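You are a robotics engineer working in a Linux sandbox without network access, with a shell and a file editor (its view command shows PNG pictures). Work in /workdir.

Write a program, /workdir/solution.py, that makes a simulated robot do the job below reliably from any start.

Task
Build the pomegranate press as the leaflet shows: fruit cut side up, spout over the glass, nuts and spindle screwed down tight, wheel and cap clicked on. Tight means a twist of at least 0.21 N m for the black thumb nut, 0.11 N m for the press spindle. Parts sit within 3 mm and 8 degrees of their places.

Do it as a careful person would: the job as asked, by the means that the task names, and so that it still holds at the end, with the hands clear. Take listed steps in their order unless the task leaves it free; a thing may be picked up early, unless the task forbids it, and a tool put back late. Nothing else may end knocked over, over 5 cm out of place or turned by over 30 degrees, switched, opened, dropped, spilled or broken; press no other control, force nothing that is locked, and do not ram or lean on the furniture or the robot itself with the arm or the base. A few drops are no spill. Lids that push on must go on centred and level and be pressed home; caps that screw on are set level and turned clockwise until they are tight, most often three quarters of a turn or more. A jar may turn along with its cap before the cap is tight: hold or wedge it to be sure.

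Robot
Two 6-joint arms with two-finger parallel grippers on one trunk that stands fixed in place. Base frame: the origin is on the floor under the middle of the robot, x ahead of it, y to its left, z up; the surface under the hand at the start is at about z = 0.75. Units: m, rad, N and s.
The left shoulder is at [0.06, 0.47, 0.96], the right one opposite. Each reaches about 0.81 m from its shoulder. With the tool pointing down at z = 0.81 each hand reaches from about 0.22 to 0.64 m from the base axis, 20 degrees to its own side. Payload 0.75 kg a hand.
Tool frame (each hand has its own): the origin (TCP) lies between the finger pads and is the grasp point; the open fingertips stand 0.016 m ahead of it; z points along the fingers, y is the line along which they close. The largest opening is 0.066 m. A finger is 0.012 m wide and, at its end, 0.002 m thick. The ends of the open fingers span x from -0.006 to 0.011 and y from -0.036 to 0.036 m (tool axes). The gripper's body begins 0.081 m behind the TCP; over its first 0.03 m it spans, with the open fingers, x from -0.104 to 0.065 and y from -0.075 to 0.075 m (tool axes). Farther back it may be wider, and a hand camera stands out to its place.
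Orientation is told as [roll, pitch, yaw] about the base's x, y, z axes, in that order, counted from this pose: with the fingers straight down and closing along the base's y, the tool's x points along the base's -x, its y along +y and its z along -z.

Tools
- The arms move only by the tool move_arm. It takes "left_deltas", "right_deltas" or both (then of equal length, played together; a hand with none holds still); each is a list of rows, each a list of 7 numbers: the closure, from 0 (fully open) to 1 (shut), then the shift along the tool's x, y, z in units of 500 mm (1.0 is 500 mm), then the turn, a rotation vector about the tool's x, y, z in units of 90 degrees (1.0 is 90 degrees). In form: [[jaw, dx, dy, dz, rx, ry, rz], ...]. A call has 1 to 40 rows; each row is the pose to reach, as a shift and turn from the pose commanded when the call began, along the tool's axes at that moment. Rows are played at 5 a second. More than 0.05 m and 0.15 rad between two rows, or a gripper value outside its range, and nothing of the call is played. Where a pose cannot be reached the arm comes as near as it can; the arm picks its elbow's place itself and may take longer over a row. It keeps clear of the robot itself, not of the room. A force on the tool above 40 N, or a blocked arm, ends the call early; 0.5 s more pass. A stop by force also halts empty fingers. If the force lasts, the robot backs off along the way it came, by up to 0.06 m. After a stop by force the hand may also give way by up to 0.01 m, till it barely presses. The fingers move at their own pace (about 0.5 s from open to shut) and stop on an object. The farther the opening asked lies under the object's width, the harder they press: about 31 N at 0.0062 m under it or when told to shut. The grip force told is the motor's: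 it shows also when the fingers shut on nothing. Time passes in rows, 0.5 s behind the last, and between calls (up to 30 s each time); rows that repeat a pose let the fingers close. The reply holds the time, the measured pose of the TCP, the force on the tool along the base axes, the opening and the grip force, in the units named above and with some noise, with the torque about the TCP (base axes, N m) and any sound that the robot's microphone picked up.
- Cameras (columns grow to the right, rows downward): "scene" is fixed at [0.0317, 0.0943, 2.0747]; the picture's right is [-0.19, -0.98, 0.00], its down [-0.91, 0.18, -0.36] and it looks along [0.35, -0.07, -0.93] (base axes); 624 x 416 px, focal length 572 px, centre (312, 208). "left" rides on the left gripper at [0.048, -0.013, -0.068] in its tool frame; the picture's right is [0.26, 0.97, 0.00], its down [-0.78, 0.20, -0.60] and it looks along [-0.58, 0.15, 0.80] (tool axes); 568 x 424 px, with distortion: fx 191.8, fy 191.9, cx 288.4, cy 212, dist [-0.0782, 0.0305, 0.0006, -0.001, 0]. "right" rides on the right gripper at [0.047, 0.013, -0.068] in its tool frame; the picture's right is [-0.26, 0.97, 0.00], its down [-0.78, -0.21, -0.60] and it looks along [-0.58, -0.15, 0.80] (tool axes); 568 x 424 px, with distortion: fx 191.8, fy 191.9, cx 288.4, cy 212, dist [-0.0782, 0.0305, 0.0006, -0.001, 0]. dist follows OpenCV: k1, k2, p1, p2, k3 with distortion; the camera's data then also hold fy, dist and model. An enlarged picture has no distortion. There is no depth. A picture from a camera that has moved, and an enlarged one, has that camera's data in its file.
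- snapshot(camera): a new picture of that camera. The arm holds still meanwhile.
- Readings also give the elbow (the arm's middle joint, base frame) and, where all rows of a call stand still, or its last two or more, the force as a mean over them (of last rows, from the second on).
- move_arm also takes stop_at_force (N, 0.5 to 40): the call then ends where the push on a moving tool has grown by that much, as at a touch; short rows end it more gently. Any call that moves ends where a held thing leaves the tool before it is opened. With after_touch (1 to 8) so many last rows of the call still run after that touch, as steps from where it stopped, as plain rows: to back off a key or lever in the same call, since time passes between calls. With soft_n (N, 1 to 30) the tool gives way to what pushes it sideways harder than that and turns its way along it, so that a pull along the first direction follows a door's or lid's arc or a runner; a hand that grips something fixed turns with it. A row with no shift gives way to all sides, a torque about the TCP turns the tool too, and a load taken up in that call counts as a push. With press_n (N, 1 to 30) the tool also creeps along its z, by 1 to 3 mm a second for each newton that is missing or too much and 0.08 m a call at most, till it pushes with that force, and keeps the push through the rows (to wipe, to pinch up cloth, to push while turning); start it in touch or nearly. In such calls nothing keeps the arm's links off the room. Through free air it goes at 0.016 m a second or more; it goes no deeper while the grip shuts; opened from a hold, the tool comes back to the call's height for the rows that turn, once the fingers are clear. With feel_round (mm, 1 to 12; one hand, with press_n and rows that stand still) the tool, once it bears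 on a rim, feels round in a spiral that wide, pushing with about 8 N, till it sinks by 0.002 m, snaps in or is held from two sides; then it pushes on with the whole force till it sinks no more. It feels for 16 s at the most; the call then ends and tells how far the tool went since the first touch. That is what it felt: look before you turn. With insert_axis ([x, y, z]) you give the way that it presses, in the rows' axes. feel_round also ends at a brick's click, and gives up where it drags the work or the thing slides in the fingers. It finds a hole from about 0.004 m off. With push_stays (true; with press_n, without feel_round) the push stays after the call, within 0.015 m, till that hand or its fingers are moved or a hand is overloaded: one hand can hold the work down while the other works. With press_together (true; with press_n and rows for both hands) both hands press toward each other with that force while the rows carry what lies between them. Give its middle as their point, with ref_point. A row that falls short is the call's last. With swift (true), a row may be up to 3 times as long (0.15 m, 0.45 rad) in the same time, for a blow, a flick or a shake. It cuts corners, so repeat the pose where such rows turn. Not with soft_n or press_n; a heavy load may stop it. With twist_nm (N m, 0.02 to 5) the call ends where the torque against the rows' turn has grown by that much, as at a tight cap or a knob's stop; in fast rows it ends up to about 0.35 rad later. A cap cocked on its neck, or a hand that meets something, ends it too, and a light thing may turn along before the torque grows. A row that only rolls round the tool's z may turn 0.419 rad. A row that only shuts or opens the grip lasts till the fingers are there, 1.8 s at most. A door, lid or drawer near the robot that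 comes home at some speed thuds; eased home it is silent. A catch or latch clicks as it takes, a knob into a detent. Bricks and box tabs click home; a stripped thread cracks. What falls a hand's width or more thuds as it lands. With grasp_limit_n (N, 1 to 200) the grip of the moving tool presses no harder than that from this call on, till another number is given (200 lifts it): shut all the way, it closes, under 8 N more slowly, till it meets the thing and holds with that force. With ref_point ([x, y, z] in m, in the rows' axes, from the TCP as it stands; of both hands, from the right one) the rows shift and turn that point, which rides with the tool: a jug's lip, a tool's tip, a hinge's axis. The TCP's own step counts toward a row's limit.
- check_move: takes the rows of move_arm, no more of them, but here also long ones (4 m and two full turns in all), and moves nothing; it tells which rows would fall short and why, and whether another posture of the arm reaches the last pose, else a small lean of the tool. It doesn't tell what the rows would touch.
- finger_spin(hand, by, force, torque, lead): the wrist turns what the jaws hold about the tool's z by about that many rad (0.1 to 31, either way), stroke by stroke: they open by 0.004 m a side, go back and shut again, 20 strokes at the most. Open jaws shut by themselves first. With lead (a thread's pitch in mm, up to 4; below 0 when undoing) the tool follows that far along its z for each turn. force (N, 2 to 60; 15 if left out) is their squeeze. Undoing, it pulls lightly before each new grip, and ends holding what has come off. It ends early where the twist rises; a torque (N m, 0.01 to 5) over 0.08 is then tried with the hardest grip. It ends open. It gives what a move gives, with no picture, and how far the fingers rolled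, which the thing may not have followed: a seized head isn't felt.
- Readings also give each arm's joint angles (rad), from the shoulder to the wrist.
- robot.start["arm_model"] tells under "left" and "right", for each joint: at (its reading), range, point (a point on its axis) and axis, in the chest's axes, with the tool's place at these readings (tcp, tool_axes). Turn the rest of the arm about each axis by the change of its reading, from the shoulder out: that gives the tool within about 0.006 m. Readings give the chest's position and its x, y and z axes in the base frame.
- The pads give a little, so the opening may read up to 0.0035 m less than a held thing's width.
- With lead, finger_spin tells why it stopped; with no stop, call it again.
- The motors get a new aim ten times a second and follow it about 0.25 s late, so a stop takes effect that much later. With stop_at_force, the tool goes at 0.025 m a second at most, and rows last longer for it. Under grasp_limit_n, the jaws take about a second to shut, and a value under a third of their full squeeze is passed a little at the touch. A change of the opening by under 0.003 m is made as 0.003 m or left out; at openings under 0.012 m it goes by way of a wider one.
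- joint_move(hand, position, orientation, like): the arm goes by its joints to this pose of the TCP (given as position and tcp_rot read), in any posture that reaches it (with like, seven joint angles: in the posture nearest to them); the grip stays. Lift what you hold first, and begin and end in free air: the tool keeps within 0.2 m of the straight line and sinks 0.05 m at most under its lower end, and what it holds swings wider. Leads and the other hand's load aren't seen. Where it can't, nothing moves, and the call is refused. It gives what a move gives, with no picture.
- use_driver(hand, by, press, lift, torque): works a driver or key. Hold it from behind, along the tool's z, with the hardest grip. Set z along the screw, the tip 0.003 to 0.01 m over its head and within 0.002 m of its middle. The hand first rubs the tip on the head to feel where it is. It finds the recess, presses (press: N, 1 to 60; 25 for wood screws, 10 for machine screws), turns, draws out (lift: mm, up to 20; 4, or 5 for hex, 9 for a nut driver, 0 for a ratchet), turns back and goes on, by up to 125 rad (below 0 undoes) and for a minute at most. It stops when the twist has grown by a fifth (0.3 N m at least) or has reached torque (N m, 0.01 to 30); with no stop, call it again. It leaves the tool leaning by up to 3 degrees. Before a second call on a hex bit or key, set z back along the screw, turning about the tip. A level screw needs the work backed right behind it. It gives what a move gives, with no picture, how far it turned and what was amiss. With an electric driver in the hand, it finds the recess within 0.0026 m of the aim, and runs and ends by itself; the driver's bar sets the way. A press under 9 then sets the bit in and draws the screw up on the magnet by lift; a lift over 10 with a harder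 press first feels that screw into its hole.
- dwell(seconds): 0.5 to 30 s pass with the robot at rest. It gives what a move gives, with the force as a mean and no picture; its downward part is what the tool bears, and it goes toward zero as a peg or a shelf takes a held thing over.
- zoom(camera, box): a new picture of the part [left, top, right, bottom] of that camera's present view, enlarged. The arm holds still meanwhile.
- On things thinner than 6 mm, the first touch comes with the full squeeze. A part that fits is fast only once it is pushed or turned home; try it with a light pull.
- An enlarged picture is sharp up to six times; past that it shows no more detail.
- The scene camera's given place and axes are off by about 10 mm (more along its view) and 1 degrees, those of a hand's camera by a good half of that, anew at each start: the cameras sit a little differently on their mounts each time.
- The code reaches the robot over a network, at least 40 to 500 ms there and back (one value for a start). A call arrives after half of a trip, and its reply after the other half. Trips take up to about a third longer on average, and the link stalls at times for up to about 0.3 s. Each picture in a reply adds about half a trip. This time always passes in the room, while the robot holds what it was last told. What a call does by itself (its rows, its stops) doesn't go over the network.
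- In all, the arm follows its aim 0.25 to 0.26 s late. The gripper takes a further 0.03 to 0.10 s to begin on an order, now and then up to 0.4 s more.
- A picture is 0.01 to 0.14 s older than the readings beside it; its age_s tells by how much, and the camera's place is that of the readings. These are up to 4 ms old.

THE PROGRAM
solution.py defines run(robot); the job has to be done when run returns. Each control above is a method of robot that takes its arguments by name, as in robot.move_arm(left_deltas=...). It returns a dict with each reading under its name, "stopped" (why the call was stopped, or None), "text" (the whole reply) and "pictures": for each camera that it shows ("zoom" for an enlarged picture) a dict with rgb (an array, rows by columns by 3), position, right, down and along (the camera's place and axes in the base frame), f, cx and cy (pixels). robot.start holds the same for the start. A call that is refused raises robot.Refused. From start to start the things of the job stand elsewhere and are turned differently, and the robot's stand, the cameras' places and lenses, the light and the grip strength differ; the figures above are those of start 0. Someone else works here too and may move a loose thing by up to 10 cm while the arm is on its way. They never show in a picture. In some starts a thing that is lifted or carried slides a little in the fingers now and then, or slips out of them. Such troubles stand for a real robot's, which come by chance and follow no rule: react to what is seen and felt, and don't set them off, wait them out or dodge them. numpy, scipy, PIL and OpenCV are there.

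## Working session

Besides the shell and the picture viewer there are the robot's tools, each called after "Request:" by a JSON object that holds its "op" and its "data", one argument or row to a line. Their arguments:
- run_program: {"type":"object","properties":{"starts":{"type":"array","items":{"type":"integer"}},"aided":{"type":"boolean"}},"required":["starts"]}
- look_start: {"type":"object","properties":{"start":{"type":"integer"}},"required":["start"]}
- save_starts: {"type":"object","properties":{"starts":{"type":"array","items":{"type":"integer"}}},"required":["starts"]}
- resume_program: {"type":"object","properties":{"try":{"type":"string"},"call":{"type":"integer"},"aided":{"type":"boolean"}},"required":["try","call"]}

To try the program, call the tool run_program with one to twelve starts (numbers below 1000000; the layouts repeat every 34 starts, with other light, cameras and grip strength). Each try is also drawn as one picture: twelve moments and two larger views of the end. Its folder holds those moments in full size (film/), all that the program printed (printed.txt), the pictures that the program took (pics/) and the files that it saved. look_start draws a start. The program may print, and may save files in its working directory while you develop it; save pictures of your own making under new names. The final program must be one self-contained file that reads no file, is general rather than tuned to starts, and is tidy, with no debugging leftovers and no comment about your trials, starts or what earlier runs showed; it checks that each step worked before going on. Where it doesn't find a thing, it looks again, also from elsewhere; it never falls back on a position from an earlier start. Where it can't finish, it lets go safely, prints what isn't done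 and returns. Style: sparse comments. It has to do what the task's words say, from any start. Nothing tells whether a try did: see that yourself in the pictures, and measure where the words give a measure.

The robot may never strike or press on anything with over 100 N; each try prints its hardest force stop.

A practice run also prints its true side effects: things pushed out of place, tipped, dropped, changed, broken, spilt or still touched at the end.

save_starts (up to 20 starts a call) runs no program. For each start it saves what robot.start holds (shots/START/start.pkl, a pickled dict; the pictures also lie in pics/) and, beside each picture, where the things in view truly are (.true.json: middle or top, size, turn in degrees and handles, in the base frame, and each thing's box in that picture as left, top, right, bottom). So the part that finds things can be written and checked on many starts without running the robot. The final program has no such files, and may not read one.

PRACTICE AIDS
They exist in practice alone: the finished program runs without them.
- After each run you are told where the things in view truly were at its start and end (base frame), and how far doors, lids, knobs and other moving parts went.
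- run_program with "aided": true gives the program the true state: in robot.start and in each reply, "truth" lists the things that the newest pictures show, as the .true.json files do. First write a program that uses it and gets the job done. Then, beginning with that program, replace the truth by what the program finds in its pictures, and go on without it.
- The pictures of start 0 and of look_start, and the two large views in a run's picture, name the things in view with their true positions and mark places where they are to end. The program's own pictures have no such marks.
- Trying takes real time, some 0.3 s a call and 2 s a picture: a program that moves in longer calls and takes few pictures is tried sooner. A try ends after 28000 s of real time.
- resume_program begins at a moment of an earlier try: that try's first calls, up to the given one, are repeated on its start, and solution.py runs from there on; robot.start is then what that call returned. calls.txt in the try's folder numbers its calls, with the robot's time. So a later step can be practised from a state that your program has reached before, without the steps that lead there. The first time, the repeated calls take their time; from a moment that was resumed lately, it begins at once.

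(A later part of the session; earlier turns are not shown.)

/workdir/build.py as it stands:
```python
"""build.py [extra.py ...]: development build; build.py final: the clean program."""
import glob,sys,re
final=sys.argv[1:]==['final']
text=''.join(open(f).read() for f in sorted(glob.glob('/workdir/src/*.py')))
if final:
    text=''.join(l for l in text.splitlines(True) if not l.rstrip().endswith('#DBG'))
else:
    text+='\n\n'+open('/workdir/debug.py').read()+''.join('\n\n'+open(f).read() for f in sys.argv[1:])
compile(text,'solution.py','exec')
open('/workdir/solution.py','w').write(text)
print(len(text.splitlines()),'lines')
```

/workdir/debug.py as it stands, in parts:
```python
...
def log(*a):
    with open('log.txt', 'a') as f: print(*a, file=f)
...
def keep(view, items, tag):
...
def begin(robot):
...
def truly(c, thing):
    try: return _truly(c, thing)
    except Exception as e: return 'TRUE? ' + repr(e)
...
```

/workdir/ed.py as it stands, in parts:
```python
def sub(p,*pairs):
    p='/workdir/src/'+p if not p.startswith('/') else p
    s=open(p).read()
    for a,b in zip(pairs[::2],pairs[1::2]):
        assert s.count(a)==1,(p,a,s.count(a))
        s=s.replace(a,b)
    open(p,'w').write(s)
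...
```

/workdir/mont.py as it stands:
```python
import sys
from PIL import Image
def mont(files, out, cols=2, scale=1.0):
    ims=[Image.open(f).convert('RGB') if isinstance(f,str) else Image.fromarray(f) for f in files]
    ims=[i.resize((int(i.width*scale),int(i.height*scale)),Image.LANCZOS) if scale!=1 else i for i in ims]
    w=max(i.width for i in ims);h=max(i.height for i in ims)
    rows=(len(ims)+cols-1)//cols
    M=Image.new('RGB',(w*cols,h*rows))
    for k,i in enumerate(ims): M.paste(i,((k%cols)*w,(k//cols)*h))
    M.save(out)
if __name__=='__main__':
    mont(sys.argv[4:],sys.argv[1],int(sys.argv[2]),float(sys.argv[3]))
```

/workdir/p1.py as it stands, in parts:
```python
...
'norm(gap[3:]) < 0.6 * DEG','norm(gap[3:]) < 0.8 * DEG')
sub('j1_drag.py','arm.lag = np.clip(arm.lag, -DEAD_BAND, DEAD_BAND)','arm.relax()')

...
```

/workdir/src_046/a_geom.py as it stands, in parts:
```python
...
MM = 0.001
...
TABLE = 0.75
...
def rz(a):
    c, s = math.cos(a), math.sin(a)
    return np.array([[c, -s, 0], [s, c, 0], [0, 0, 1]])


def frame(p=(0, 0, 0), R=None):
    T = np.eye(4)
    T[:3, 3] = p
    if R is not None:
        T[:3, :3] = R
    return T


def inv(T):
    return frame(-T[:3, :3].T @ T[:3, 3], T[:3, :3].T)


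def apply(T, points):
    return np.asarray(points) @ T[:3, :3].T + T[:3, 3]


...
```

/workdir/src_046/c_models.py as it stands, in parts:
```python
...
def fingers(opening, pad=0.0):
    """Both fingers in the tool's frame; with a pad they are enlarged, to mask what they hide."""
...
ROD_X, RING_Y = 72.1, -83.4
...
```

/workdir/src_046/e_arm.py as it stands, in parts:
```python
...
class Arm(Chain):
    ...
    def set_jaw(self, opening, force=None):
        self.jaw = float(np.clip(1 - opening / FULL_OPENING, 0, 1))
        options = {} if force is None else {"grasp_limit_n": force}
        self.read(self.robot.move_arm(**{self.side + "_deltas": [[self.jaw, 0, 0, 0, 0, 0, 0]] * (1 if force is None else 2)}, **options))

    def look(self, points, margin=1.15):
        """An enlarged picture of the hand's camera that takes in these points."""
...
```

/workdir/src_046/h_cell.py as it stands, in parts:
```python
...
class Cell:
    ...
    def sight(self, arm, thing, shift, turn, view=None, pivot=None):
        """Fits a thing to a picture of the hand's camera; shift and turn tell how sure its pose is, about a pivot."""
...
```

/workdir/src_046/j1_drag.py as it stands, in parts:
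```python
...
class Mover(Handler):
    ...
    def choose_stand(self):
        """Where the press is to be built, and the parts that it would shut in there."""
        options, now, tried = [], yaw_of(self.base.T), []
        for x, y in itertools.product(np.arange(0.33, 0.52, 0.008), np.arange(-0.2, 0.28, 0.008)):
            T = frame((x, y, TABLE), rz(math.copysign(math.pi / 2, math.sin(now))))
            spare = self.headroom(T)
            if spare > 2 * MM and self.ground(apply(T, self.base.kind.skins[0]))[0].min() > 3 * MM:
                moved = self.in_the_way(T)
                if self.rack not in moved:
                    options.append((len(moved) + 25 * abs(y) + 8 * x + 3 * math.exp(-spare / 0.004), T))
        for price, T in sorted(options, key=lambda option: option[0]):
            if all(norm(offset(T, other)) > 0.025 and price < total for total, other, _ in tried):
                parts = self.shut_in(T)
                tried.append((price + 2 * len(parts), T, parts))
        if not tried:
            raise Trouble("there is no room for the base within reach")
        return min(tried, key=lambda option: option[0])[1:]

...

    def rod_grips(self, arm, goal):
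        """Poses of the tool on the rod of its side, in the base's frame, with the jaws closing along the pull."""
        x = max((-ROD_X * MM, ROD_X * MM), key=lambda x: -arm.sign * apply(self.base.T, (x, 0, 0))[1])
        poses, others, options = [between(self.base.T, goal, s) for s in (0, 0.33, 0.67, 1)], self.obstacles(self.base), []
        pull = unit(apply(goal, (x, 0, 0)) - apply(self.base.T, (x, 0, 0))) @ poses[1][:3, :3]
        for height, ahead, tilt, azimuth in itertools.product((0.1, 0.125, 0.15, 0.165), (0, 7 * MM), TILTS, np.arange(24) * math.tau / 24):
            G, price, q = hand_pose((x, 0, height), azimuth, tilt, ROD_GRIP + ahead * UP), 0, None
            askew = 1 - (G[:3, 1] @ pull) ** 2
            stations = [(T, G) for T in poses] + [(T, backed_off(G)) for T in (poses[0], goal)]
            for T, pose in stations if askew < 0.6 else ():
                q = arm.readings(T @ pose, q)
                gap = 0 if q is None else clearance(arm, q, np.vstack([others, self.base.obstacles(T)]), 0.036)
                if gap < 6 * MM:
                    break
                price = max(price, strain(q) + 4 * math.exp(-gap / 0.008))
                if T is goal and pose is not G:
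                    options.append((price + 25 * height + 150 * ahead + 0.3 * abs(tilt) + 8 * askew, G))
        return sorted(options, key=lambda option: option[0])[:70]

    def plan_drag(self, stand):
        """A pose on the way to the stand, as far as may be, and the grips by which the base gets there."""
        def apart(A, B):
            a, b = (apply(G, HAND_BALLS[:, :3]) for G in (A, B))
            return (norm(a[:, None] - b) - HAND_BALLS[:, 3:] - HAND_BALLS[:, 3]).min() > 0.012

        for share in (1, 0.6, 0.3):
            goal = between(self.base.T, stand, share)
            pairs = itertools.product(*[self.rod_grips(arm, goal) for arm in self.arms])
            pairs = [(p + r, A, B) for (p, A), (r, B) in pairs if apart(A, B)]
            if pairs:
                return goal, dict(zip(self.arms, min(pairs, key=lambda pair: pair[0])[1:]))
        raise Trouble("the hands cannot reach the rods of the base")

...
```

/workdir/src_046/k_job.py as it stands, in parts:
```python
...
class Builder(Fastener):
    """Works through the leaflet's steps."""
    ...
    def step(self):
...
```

```bash
cd /workdir && export OMP_NUM_THREADS=1 OPENBLAS_NUM_THREADS=1 && cat > t.py <<'E'
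from ed import *
sub('j1_drag.py','''            T = frame((x, y, TABLE), rz(math.copysign(math.pi / 2, math.sin(now))))
''','''            T = frame((x, y, TABLE), rz(now - math.remainder(now, math.pi / 2)))
''',
'''    def rod_grips(self, arm, goal):
        """Poses of the tool on the rod of its side, in the base's frame, with the jaws closing along the pull."""
        x = max((-ROD_X * MM, ROD_X * MM), key=lambda x: -arm.sign * apply(self.base.T, (x, 0, 0))[1])
''','''    def rod_grips(self, arm, x, goal):
        """Poses of the tool on a rod, in the base's frame, with the jaws closing along the pull."""
''',
'''            pairs = itertools.product(*[self.rod_grips(arm, goal) for arm in self.arms])
            pairs = [(p + r, A, B) for (p, A), (r, B) in pairs if apart(A, B)]
''','''            grips = [[self.rod_grips(arm, arm.sign * x * MM, goal) for arm in self.arms] for x in (-ROD_X, ROD_X)]
            pairs = [(p + r, A, B) for both in grips for (p, A), (r, B) in itertools.product(*both) if apart(A, B)]
''')
E
python t.py; time python sim.py 20 22; grep -v '\[k' runs/046_start53/log.txt | awk '/checkpoint 489/,/checkpoint 620/' | grep -v "^    [lr]" | cut -c1-170
```

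```text
20 77s ['[362. 112.] '] ['drag [((0.1), 60, (0.5)), ((0.1), 72, (0.26))]'] nutL0 wheeR-12 capL0 glasL0 straR-12 panL22 discL0 fruiL-12 baskL0 platL0 coluR-32 coluR-50 crosR-32 washR-32 washR-12 washL-22 nutL0 nutL0 spinR-50 wheeL-12 capL0 V.90 .67 .25 .48 .46 .68 .58 .81 .44 .81 .77 .79 .82 .89 .78 .80 .85
22 64s ['[354. -24.] '] ['drag [((0.1), 32, (0.97)), ((0.13), 22, (0.97))]'] glasR0 straL-12 glasR0 straL-12 panL-12 discL0 fruiL-12 baskL0 platL-12 coluR-32 coluR0 crosR0 washR-12 washR0 nutR-12 nutR-22 spinR-110 spinL-41 wheeR-12 capL-12 V.89 .67 .26 .46 .45 .67 .64 .81 .89 .89 .80 .82 .81 .81 .74 .62 .78
=== checkpoint 489 cpu 115 next fruit
TRACE di 0,-0 | gl -1,1 | pa 1,-0 y0 | st -1,-0
  base 0.56 [-0.7 -0.1  0.6  0.  -0.  -0.1]
  rack 0.57 [ 0.  -0.  -0.1  0.1 -0.  -0. ]
plan fruit [(0.6, True)]
pick fruit left az 45 tilt -12 1
  sight fruit score 0.97 n 112 surprise 0.1 [-0.3  0.6 -0.   0.   0.1  0. ]
settle 2 [ 0.9 -0.4  2.8 -0.5 -0.6  0. ]
settle 2 [ 0.6 -0.3  1.1 -0.1 -0.2 -0.1]
  vantage 0.35 [-22.  22.  15.]
  sight fruit score 0.66 n 94 surprise 10.8 [ 1.   1.  -1.2  2.5 -3.9 -1.3]
  sight press score 0.60 n 2417 surprise 1.6 [ 0.2 -0.2  0.4 -0.3 -0.2 -0.3]
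  sight fruit score 0.88 n 96 surprise 0.1 [ 0.1 -0.1  0.1 -0.2 -0.2 -0.1]
settle 4 [ 0.6 -0.8  1.8 -0.3 -0.1  0.1]
  probe over fruit thought [-0.6 -0.8] foot 84.7 TRUE [ 0.  -0.5] foot 84 tilt 5 yaw -142.0 F [-7.8  8.4 -1.2]
settle 2 [-0.8  1.2 -0.7  0.3  0.  -0.4]
settle 0 [-0.3  0.4 -0.7 -0.  -0.1 -0.4]
  sight press score 0.58 n 1984 surprise 0.1 [-0.2  0.1 -0.2 -0.1 -0.   0.1]
  sight fruit score 0.91 n 124 surprise 0.8 [-1.8 -0.6  0.2 -0.   0.3 -0. ]
seen fruit [ 0.7 -1.7  0.2] tilt 0.3
  sight fruit score 0.91 n 124 surprise 0.7 [ 0.1  0.   0.2  0.   0.1 -0. ]
seated fruit 0.2 yaw 0.0 at [ 0.7 -1.9 85. ] TRUE [ 1.1 -1.4] foot 85 tilt 0 yaw -143.0
settle 2 [ 2.4 -0.1  4.8 -0.7 -0.5  0.1]
settle 3 [-0.   0.6  2.2  0.1 -0.   0. ]
settle 2 [ 0.2 -0.1  1.1 -0.1 -0.1 -0.2]
settle 1 [-0.2 -0.  -0.7  0.2 -0.1 -0.1]
  sight press score 0.57 n 2002 surprise 0.1 [ 0.1 -0.  -0.3 -0.1  0.   0. ]
  sight fruit score 0.93 n 123 surprise 1.7 [-2.5 -0.6  0.2  0.   0.1 -0. ]
seen fruit [ 0.7 -2.5  0.2] tilt 0.1
  sight fruit score 0.93 n 123 surprise 0.6 [ 0.   0.   0.2  0.   0.  -0. ]
seated fruit 0.2 yaw 0.0 at [ 0.8 -2.7 85. ] TRUE [ 1.1 -2.4] foot 85 tilt 0 yaw -140.0
settle 2 [ 0.3  0.9  1.5  0.  -0.   0.1]
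settle 1 [-0.3 -0.5  1.1  0.1 -0.1  0.3]
settle 1 [ 0.4  0.1  1.  -0.  -0.1  0. ]
settle 1 [-0.3  0.4  0.8  0.2  0.1  0.1]
  sight press score 0.57 n 1961 surprise 0.0 [ 0.1 -0.  -0.1 -0.   0.   0. ]
  sight fruit score 0.95 n 123 surprise 0.9 [ 1.2 -1.3  0.2  0.1  0.3 -0. ]
seen fruit [1.2 1.3 0.2] tilt 0.3
  sight fruit score 0.94 n 123 surprise 0.6 [ 0.1 -0.   0.2  0.   0.  -0. ]
seated fruit 0.2 yaw 0.0 at [ 1.3  1.1 85. ] TRUE [2.  1.6] foot 85 tilt 0 yaw -140.0
settle 0 [ 0.3 -0.5  0.  -0.1 -0.4 -0. ]
settle 2 [ 0.  -0.6  0.  -0.3  0.   0.2]
settle 1 [-1.   0.4 -0.8 -0.1  0.1 -0.2]
settle 3 [-0.5  0.2 -0.3 -0.1 -0.  -0.2]
  sight press score 0.55 n 1963 surprise 0.1 [-0.3 -0.2  0.1 -0.   0.1 -0.1]
  sight fruit score 0.93 n 124 surprise 2.5 [-0.6  3.   0.2 -0.1  0.   0. ]
seen fruit [-3.  -0.8  0.2] tilt 0.1
  sight fruit score 0.93 n 124 surprise 0.4 [ 0.   0.1  0.2 -0.   0.  -0. ]
seated fruit 0.2 yaw 0.0 at [-3. -1. 85.] TRUE [-3.  -0.6] foot 85 tilt 0 yaw -137.0
TROUBLE the fruit does not sit right
=== checkpoint 591 cpu 123 next fruit
TRACE di -0,1 | gl -1,1 | ha -3,-1 | pa 1,-0 y0 | st -1,-0
  base 0.57 [-0.7  0.3  1.1  0.  -0.   0. ]
  rack 0.57 [ 0.  -0.  -0.1  0.1 -0.   0. ]
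plan fruit [(0.8, True)]
pick fruit right az 15 tilt 0 1
  sight fruit score 0.56 n 134 surprise 6.9 [ 1.1  1.   3.6  1.  -1.2  0. ]
settle 2 [ 0.2  0.6  2.2  0.2 -0.   0.1]
settle 1 [ 0.2 -0.3 -1.   0.  -0.1  0.1]
TROUBLE the fingers did not close on the fruit
=== checkpoint 620 cpu 126 next fruit
real	1m17.903s
user	2m20.272s
sys	0m0.804s
```

```bash
cd /workdir && cat runs/046_start53/log.txt | awk '/checkpoint 489/,/checkpoint 620/' | awk '/seated fruit/{n++} n>=3' | cut -c1-120; grep -v '\[k' runs/046_start53/log.txt | awk '/checkpoint 620/,/checkpoint 9[0-9][0-9]/' | grep  "TRACE\|seated\|watched\|TROUBLE\|pick\|probe" | cut -c1-140
```

```text
seated fruit 0.2 yaw 0.0 at [ 1.3  1.1 85. ] TRUE [2.  1.6] foot 85 tilt 0 yaw -140.0
    left [371.9 -14.9 907.3] w 61.9 F [ 3.5 -3.8 -2.7] 
    left [373.2 -17.3 879.3] w 61.9 F [ 2.2 -2.9  2.3] 
settle 0 [ 0.3 -0.5  0.  -0.1 -0.4 -0. ]
    left [374.1 -17.9 868.7] w 61.9 F [ 1.1 -1.7  3.2] 
    left [373.  -17.7 865.3] w 61.9 F [ 7.8 -9.3  0. ] 
    left [373.4 -17.2 866.6] w 61.9 F [-1.7  0.9 -3.1] 
settle 2 [ 0.  -0.6  0.  -0.3  0.   0.2]
    left [373.6 -17.6 867.6] w 53.5 F [ 2.7 -4.  -0.4] 
    left [374.6 -18.  870.6] w 53.5 F [ 5.8 -8.4 -2.2] 
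settle 1 [-1.   0.4 -0.8 -0.1  0.1 -0.2]
    left [371.8 -15.3 867.1] w 53.5 F [ 10.2 -12.1  -1.3] 
    left [371.8 -15.3 867.2] w 53.5 F [-5.6  7.6 -1.5] 
    left [372.7 -16.6 870.1] w 53.5 F [-8.1  9.4  0.9] 
settle 3 [-0.5  0.2 -0.3 -0.1 -0.  -0.2]
    left [372.5 -16.2 871.4] w 61.6 F [-6.1  8.6 -1. ] 
    left [372.4 -17.3 885.5] w 61.6 F [ 0.5 -0.6 -3.9] 
    left [372.2 -17.5 885.7] w 66.1 F [ 3.6 -5.3  2. ] 
    left [372.1 -18.3 911.1] w 66.1 F [-0.1  0.3 -3.1] 
  [k 91]
  sight press score 0.55 n 1963 surprise 0.1 [-0.3 -0.2  0.1 -0.   0.1 -0.1]
  [k 92]
  sight fruit score 0.93 n 124 surprise 2.5 [-0.6  3.   0.2 -0.1  0.   0. ]
seen fruit [-3.  -0.8  0.2] tilt 0.1
  [k 93]
  sight fruit score 0.93 n 124 surprise 0.4 [ 0.   0.1  0.2 -0.   0.  -0. ]
seated fruit 0.2 yaw 0.0 at [-3. -1. 85.] TRUE [-3.  -0.6] foot 85 tilt 0 yaw -137.0
TROUBLE the fruit does not sit right
=== checkpoint 591 cpu 123 next fruit
TRACE di -0,1 | gl -1,1 | ha -3,-1 | pa 1,-0 y0 | st -1,-0
    left [ 271.5  238.  1081.9] w 66.1 F [ 4.7 -3.2  1.7] 
    left [ 174.7  529.  1076.4] w 66.1 F [-1.8 -1.7 -1.5] 
    left [ 149.   620.  1077.1] w 66.1 F [-1.1 -2.9 -3.2] 
  [k 94]
  base 0.57 [-0.7  0.3  1.1  0.  -0.   0. ]
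  rack 0.57 [ 0.  -0.  -0.1  0.1 -0.   0. ]
plan fruit [(0.8, True)]
pick fruit right az 15 tilt 0 1
    right [ 472.  -205.4  964.9] w 66.1 F [-7.8 -4.7 -2. ] 
    right [373.  -20.  896.5] w 66.1 F [-4.9 -7.3 -0.5] 
  [k 95]
  sight fruit score 0.56 n 134 surprise 6.9 [ 1.1  1.   3.6  1.  -1.2  0. ]
    right [373.1 -19.2 896.5] w 61.0 F [-2.4 -4.3  0.5] 
    right [371.1 -19.4 884.8] w 61.0 F [ 9.1 12.5 -0.1] 
    right [372.  -18.2 884.3] w 61.0 F [-3.6 -6.3 -0.3] 
    right [369.9 -19.5 881.9] w 61.0 F [2.8 5.2 1.4] 
    right [370.2 -18.2 882.6] w 61.0 F [-6.2 -9.2 -0.2] 
settle 2 [ 0.2  0.6  2.2  0.2 -0.   0.1]
    right [369.7 -17.6 873. ] w 61.0 F [1.2 0.5 2.2] 
    right [370.2 -17.3 872.2] w 61.0 F [1.6 1.7 3.1] 
settle 1 [ 0.2 -0.3 -1.   0.  -0.1  0.1]
    right [370.6 -18.1 869.4] w 40.9 F [-1.1 -2.5  4.6] 
    right [369.8 -18.1 868.1] w 60.8 F [2.  4.7 2. ] 
    right [370.7 -17.8 889.1] w 60.8 F [ 0.6  0.3 -4.3] 
    right [370.5 -16.6 890.7] w 65.8 F [ 3.2  5.  -2.3] 
TROUBLE the fingers did not close on the fruit
=== checkpoint 620 cpu 126 next fruit
TRACE di -1,-1 | gl -1,1 | pa 1,-0 y0 | st -1,-0
pick fruit right az 240 tilt -12 1
TROUBLE the fingers did not close on the fruit
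TRACE di -0,1 | gl -1,1 | pa 1,-0 y0 | st -1,-0
pick fruit left az 15 tilt 0 1
TROUBLE a pose is out of reach
TRACE di -0,1 | gl -1,1 | ha 1,-1 | pa 1,-0 y0 | st -1,-0
pick fruit left az 75 tilt -12 1
  probe over fruit thought [ 0.9 -0.2] foot 86.8 TRUE [ 1.  -0.4] foot 86 tilt 5 yaw -124.0 F [-1.8  1.2 -3.7]
seated fruit 0.2 yaw 0.0 at [ 0.2 -0.2 85. ] TRUE [ 1.  -0.4] foot 85 tilt 0 yaw -125.0
TRACE di -0,1 | gl -1,1 | ha 1,-0 | pa 1,-0 y0 | st -1,-0
pick basket left az 60 tilt 0 1
  probe over basket thought [-0.3 -0.2] foot 112.6 TRUE [ 0.  -0.5] foot 112 tilt 0 yaw -156.0 F [-0.5  1.8 -4. ]
seated basket -0.0 yaw 0.0 at [ 0.  -0.2 76. ] TRUE [ 0.  -0.5] foot 76 tilt 0 yaw -154.0
watched fruit at [ 2. -0. 85.] TRUE [2.  0.6] foot 85 tilt 0 yaw -125.0
seated basket 0.9 yaw 0.0 at [ 1.4 -2.1 76. ] TRUE [ 2.1 -2.4] foot 76 tilt 0 yaw -158.0
watched fruit at [ 2.3 -0.7 85. ] TRUE [ 3.  -0.4] foot 85 tilt 0 yaw -124.0
seated basket -0.0 yaw 0.0 at [ 0.9 -0.5 76. ] TRUE [ 1.  -0.4] foot 76 tilt 0 yaw -163.0
watched fruit at [ 0.3 -1.8 85. ] TRUE [ 0.1 -1.5] foot 85 tilt 0 yaw -127.0
seated basket -0.6 yaw 0.0 at [ 2.2 -2.3 76. ] TRUE [ 3.1 -2.4] foot 76 tilt 0 yaw -169.0
watched fruit at [ 2.6 -2.  85. ] TRUE [ 3.1 -1.4] foot 85 tilt 0 yaw -142.0
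TROUBLE the basket does not sit right
TRACE ba 3,-2 | di 2,-0 | gl -1,1 | ha 3,-1 | pa 1,-0 y-1 | st -1,-0
pick basket right az 315 tilt 0 -1
  probe over basket thought [ 1.  -0.7] foot 114.4 TRUE [ 1.1 -1.4] foot 113 tilt 1 yaw -166.0 F [-6.  -8.8 -2.4]
seated basket 0.2 yaw 0.0 at [ 0.1 -2.  76. ] TRUE [ 0.1 -2.5] foot 76 tilt 0 yaw -166.0
watched fruit at [-0.2 -2.7 85. ] TRUE [-0.9 -3.5] foot 85 tilt 0 yaw -150.0
seated basket 1.2 yaw 0.0 at [-2.5 -0.  76. ] TRUE [-3.   0.4] foot 76 tilt 0 yaw -158.0
watched fruit at [-4.7  0.7 85. ] TRUE [-5.   0.3] foot 85 tilt 0 yaw -153.0
TROUBLE the fingers did not close on the basket
```

```bash
cd /workdir && ls runs/046_start53/k | grep jpg | sed -n '76,112p' | tr '\n' ' '; python mont.py v/m.jpg 3 0.8 runs/046_start53/k/{081,093,095,097,099,101}_*.jpg;  cat runs/046_start53/log.txt | awk '/checkpoint 620/,/checkpoint 740/' | grep -A1 "\[k" | grep -v "^--" | head -30 | cut -c1-120
```

```text
076_over.jpg 077_fruit.jpg 078_fruit.jpg 079_press.jpg 080_press.jpg 081_fruit.jpg 082_press.jpg 083_fruit.jpg 084_fruit.jpg 085_press.jpg 086_fruit.jpg 087_fruit.jpg 088_press.jpg 089_fruit.jpg 090_fruit.jpg 091_press.jpg 092_fruit.jpg 093_fruit.jpg 094_over.jpg 095_fruit.jpg 096_over.jpg 097_fruit.jpg 098_fruit.jpg 099_over.jpg 100_fruit.jpg 101_fruit.jpg 102_fruit.jpg 103_press.jpg 104_press.jpg 105_fruit.jpg 106_over.jpg 107_fruit.jpg 108_fruit.jpg 109_press.jpg 110_press.jpg 111_fruit.jpg 112_press.jpg   [k 96]
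  base 0.55 [-0.7  0.3  0.6  0.  -0.   0.1]
  [k 97]
  sight fruit score 0.91 n 123 surprise 9.4 [-6.8 10.1  2.3 -0.5  1.5  0. ]
  [k 98]
  sight fruit score 0.90 n 117 surprise 0.0 [-0.1 -0.1 -0.2  0.1 -0.  -0. ]
  [k 99]
  base 0.53 [-0.7  0.3  0.6  0.  -0.   0.1]
  [k 100]
  sight fruit score 0.69 n 119 surprise 25.0 [17.1  3.9 -5.3 -0.8 -0.1  0. ]
  [k 101]
  sight fruit score 0.92 n 116 surprise 0.0 [-0.3  0.  -0.2  0.1  0.1 -0. ]
  [k 102]
  sight fruit score 0.86 n 106 surprise 7.0 [ 1.1 -1.4 -1.9 -3.4 -0.8 -0.2]
  [k 103]
  [k 104]
  sight press score 0.47 n 2014 surprise 0.2 [-0.   0.1  0.5  0.1  0.1  0.1]
  [k 105]
  sight fruit score 0.94 n 111 surprise 0.0 [ 0.1  0.1 -0.1  0.1 -0.1 -0. ]
  [k 106]
  base 0.55 [-0.6  0.2  0.7  0.  -0.   0.1]
  [k 107]
  sight fruit score 0.93 n 106 surprise 0.1 [-0.3  0.6  0.1 -0.   0.   0. ]
  [k 108]
  sight fruit score 0.72 n 98 surprise 11.5 [ 0.3  1.6 -1.3  4.3 -2.1 -1.4]
  [k 109]
  [k 110]
  sight press score 0.56 n 2016 surprise 0.4 [-0.1  0.2  0.3 -0.  -0.2 -0.1]
  [k 111]
  sight fruit score 0.92 n 100 surprise 0.3 [ 0.2 -0.   0.1 -0.  -0.6 -0.2]
```

View /workdir/v/m.jpg

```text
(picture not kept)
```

```bash
cd /workdir && cat mont.py; cat > m_exp.py <<'E'
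def run(robot):
    c = begin(robot)
    old = Builder.close_on
    def close_on(s, arm, thing, grip):
        v = arm.look(apply(arm.T, [(x, y, z) for x in (-0.03, 0.035) for y in (-0.045, 0.045) for z in (-0.0, 0.02)]), 1.0)
        fit = s.sight(arm, thing, [3, 3, 2], [1, 1, .01], v)
        keep(v, [(thing.kind.shape, fit.T), (fingers(arm.opening), arm.T)], 'pre')
        log('IN TOOL', apply(inv(arm.T) @ fit.T, (0, 0, thing.kind.at)) * 1e3, truly(s, thing), arm.errors * 1e3)
        arm.set_jaw(0, thing.kind.force)
        v = arm.look(apply(arm.T, [(x, y, z) for x in (-0.03, 0.035) for y in (-0.045, 0.045) for z in (-0.0, 0.02)]), 1.0)
        fit = s.sight(arm, thing, [6, 3, 2], [3, 3, .01], v)
        keep(v, [(thing.kind.shape, fit.T), (fingers(arm.opening), arm.T)], 'post')
        log('IN TOOL', apply(inv(arm.T) @ fit.T, (0, 0, thing.kind.at)) * 1e3, truly(s, thing), arm.reply['text'])
        raise SystemExit
    Builder.close_on = close_on
    try: c.step()
    except SystemExit: pass
E
python build.py m_exp.py; echo "046_start53 620" > resume.txt
```

```text
import sys
from PIL import Image
def mont(files, out, cols=2, scale=1.0):
    ims=[Image.open(f).convert('RGB') if isinstance(f,str) else Image.fromarray(f) for f in files]
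    ims=[i.resize((int(i.width*scale),int(i.height*scale)),Image.LANCZOS) if scale!=1 else i for i in ims]
    w=max(i.width for i in ims);h=max(i.height for i in ims)
    rows=(len(ims)+cols-1)//cols
    M=Image.new('RGB',(w*cols,h*rows))
    for k,i in enumerate(ims): M.paste(i,((k%cols)*w,(k//cols)*h))
    M.save(out)
if __name__=='__main__':
    mont(sys.argv[4:],sys.argv[1],int(sys.argv[2]),float(sys.argv[3]))
2753 lines
```

Request:
{"op": "resume_program", "data": {
  "try": "046_start53",
  "call": 620,
  "aided": true
}}

```text
start 53: the program ran to its end; ended at 1139 s after 36 calls; force stops 0; side effects: fp fruit is still touched; picture: runs/048_start53/film.png
truly, at the start (base frame, m): red press base middle [0.5, -0.007, 0.846], turned -96.0 degrees; small juice glass middle [0.33, 0.056, 0.771], turned 84.0 degrees; small steel strainer middle [0.598, 0.178, 0.761], turned 16.0 degrees; steel juice pan middle [0.467, 0.175, 0.76], turned -88.0 degrees; white drain disc middle [0.33, 0.157, 0.754], turned -152.0 degrees; pomegranate half middle [0.332, 0.243, 0.763], turned 97.0 degrees; perforated press basket middle [0.632, 0.339, 0.775], turned 116.0 degrees; black press plate middle [0.48, 0.324, 0.765], turned -140.0 degrees; red crossbar middle [0.427, -0.22, 0.763], turned -88.0 degrees; press column middle [0.546, -0.165, 0.83], turned -76.0 degrees; brass washer middle [0.498, -0.192, 0.77], turned -76.0 degrees; press column middle [0.559, -0.218, 0.83], turned -76.0 degrees; brass washer middle [0.512, -0.25, 0.77], turned -76.0 degrees; black thumb nut middle [0.335, -0.006, 0.758], turned 104.0 degrees; black thumb nut middle [0.338, -0.064, 0.758], turned 97.0 degrees; press spindle middle [0.637, -0.001, 0.762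], turned 80.0 degrees
truly, at the end (base frame, m): red press base middle [0.342, -0.015, 0.846], turned -92.0 degrees; small juice glass middle [0.288, -0.012, 0.787], turned 49.0 degrees; small steel strainer middle [0.287, -0.012, 0.806], turned 13.0 degrees; steel juice pan middle [0.353, -0.016, 0.832], turned -92.0 degrees; white drain disc middle [0.37, -0.016, 0.83], turned -170.0 degrees; pomegranate half middle [0.356, -0.001, 0.849], turned 138.0 degrees; perforated press basket middle [0.632, 0.339, 0.775], turned 116.0 degrees; black press plate middle [0.48, 0.324, 0.765], turned -140.0 degrees; red crossbar middle [0.427, -0.22, 0.763], turned -88.0 degrees; press column middle [0.546, -0.165, 0.83], turned -76.0 degrees; brass washer middle [0.498, -0.192, 0.77], turned -76.0 degrees; press column middle [0.559, -0.218, 0.83], turned -76.0 degrees; brass washer middle [0.512, -0.25, 0.77], turned -76.0 degrees; black thumb nut middle [0.289, 0.111, 0.758], turned 103.0 degrees; black thumb nut middle [0.305, -0.168, 0.758], turned 99.0 degrees; press spindle middle [0.637, -0.001, 0.762], turned 80.0 degrees
```

```bash
cd /workdir && sed -i 's/^    w=max(i.width/    ims=[i if i.width<=1.2*ims[0].width else i.resize((ims[0].width,i.height*ims[0].width\/\/i.width)) for i in ims]\n    w=max(i.width/' mont.py; grep -v '\[k' runs/048_start53/log.txt | tail -42 | grep -v "^left\|^chest\|^truth" | cut -c1-250; python mont.py v/m.jpg 2 1.3 runs/048_start53/k/*_pre.jpg runs/048_start53/k/*_post.jpg
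```

```text
  wider 0.42 0.87 n 109 123 [-1.3 -0.3  0.8 -0.5  4.7 -0.1]
  sight fruit score 0.87 n 123 surprise 0.8 [-12.6   8.7   2.   -1.4   1.5   0. ]
    right [360.4 -10.1 904.3] w 65.8 F [-5.3 -7.9 -1.1] 
  sight fruit score 0.88 n 132 surprise 0.0 [ 0.2  0.2  0.  -0.  -0.  -0. ]
    right [359.7  -9.1 904.4] w 59.9 F [ -7.2 -10.7  -1.1] 
    right [358.5  -9.5 888.4] w 59.9 F [0.7 1.5 3.1] 
    right [359.8  -9.  888. ] w 59.9 F [ -6.9 -10.6  -0.3] 
    right [359.6  -8.6 886.4] w 59.9 F [2.6 3.3 1.8] 
    right [359.6  -8.7 886.4] w 59.9 F [-0.6 -2.1  0.8] 
settle 2 [-0.8  0.8  2.1 -0.  -0.  -0.1]
    right [359.2 -10.1 872.8] w 59.9 F [-2.6 -3.3  1.1] 
    right [360.   -8.5 871.8] w 59.9 F [-1.2 -2.5  1.3] 
    right [360.4  -6.6 877.2] w 59.9 F [ 7.6 11.7 -0.9] 
    right [358.7  -9.1 869.4] w 59.9 F [ 1.9  3.1 -1.1] 
    right [359.7  -7.6 873.1] w 59.9 F [ -6.3 -10.2  -1.1] 
settle 3 [-0.9 -0.2  0.1  0.2 -0.  -0.1]
  sight fruit score 0.78 n 102 surprise 2.1 [-2.7  3.3  0.  -0.2  0.   0. ]
IN TOOL [ 0.7  4.2 10.3] TRUE [-14.5 -15. ] foot 85 tilt 0 yaw -130.0 [  8.1  -3.9   8.1 -56.6  10.   -8.5   0.2  -2.4  -4.1  -5.    4.3   9.2  -4.5   0.3   6.5  -2.5]
    right [360.1  -6.5 873.2] w 53.2 F [2.  3.8 1.8] 
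  sight fruit score 0.74 n 97 surprise 4.9 [-0.8  5.3 -2.6  3.2 -1.4 -0. ]
IN TOOL [ 0.5  3.2 13. ] TRUE [-14.5 -15. ] foot 85 tilt 0 yaw -130.0 time_s: 1137.3
right_position: [0.3554, -0.0016, 0.8721]
right_tcp_rot: [0.054, 0.015, 0.721]
right_contact_force: [2.0, 3.8, 1.8]
right_mean force: [0.3, 0.01, 1.11]
right_torque: [-0.16, 0.0, 0.02]
right_grip_width: 0.0532
right_grasp_force: 6.8
right_joint angles: [0.988, 0.812, 0.0, 0.934, 0.058, 1.398, 0.257]
right_elbow: [0.2019, -0.2541, 1.1232]
right joints allow a turn about the tool's z of: [2.793, -3.316]
```

View /workdir/v/m.jpg

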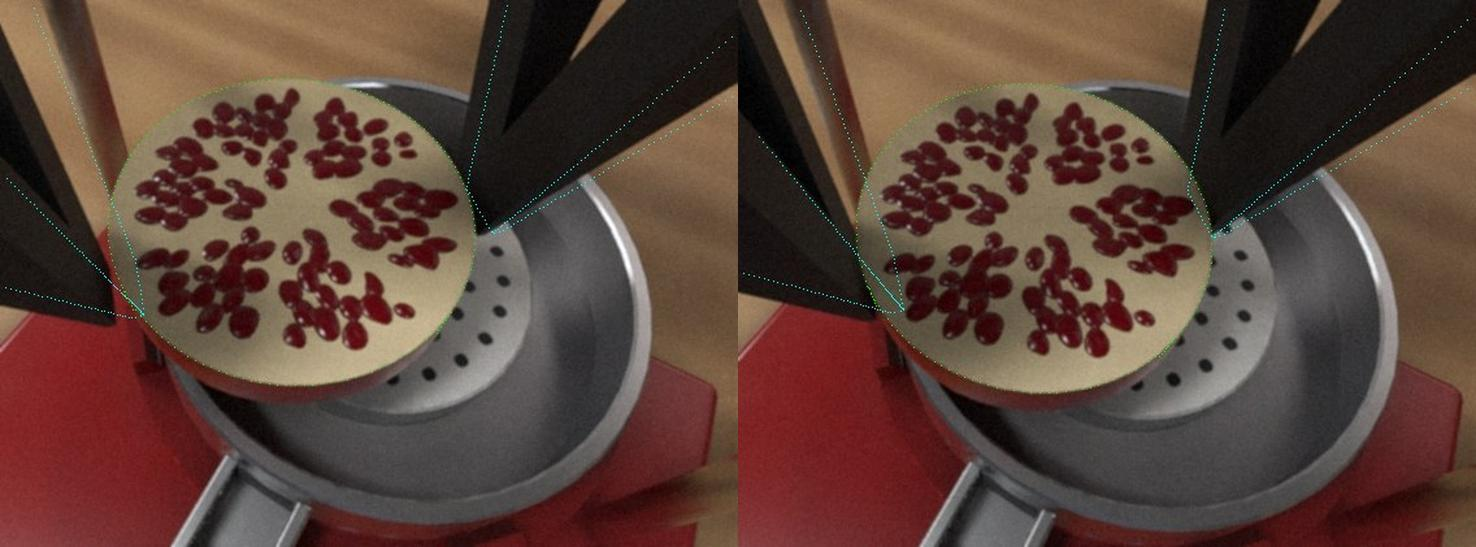

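```bash
cd /workdir && ls && wc -l src/*.py && cat S L && ls runs | tail -20
```

```text
L
S
__pycache__
acc.py
build.py
cal0.pkl
cal1_0.pkl
cal1_14.pkl
cal1_7.pkl
debug.py
dev.py
ed.py
exc.py
exp1.py
fitarm.py
fr.pkl
fr.py
fr2.py
fr3.py
fr4.py
kin.py
lay.py
ld.py
m_collect.py
m_enter.py
m_exp.py
m_exp2.py
m_fric.py
m_run.py
meas.py
mont.py
ov.py
p1.py
p2.py
p3.py
pics
plot.py
resume.txt
runs
servo.py
sfm.py
shots
sim.py
sim_extra.py
solution.py
sp.py
src
src_031
src_042
src_043
src_044
src_046
st.py
start0
stop.txt
t.py
t0.txt
t1.txt
t2.py
t_survey.py
tmp.pkl
v
vw.py
   132 src/a_geom.py
   119 src/b_shapes.py
   173 src/c_models.py
   237 src/d_vision.py
   377 src/e_arm.py
   215 src/f_plan.py
   289 src/g_survey.py
   246 src/h_cell.py
   252 src/i_skills.py
   180 src/j1_drag.py
   176 src/j2_fit.py
    65 src/j3_screw.py
   177 src/k_job.py
  2638 total
#!/bin/bash
# S prefix: one summary per start
for d in $(ls -d /workdir/runs/$1_start* | sort -V); do
echo "== $(basename $d) $(grep -E 'FINISHED|ENDED' $d/log.txt | cut -c1-230) $(grep '=== check' $d/log.txt | tail -1 | cut -c15-) felt $(grep -c 'press 3 ' $d/log.txt) tries $(grep -c 'vantage' $d/log.txt)"
awk '/=== checkpoint/{n=$3; nx=$7} /^TROUBLE/{print "   after " n " (" nx "): " substr($0,9,110)}' $d/log.txt | head -${2:-9}
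done
#!/bin/bash
# L run [n]: short log
grep -v '\[k' /workdir/runs/$1/log.txt | grep -v '^    [lr]' | tail -${2:-60} | cut -c1-200
044_start40
044_start41
044_start42
044_start49
044_start50
044_start52
045_start50
046_start17
046_start20
046_start21
046_start22
046_start23
046_start24
046_start25
046_start26
046_start40
046_start48
046_start49
046_start53
048_start53
```

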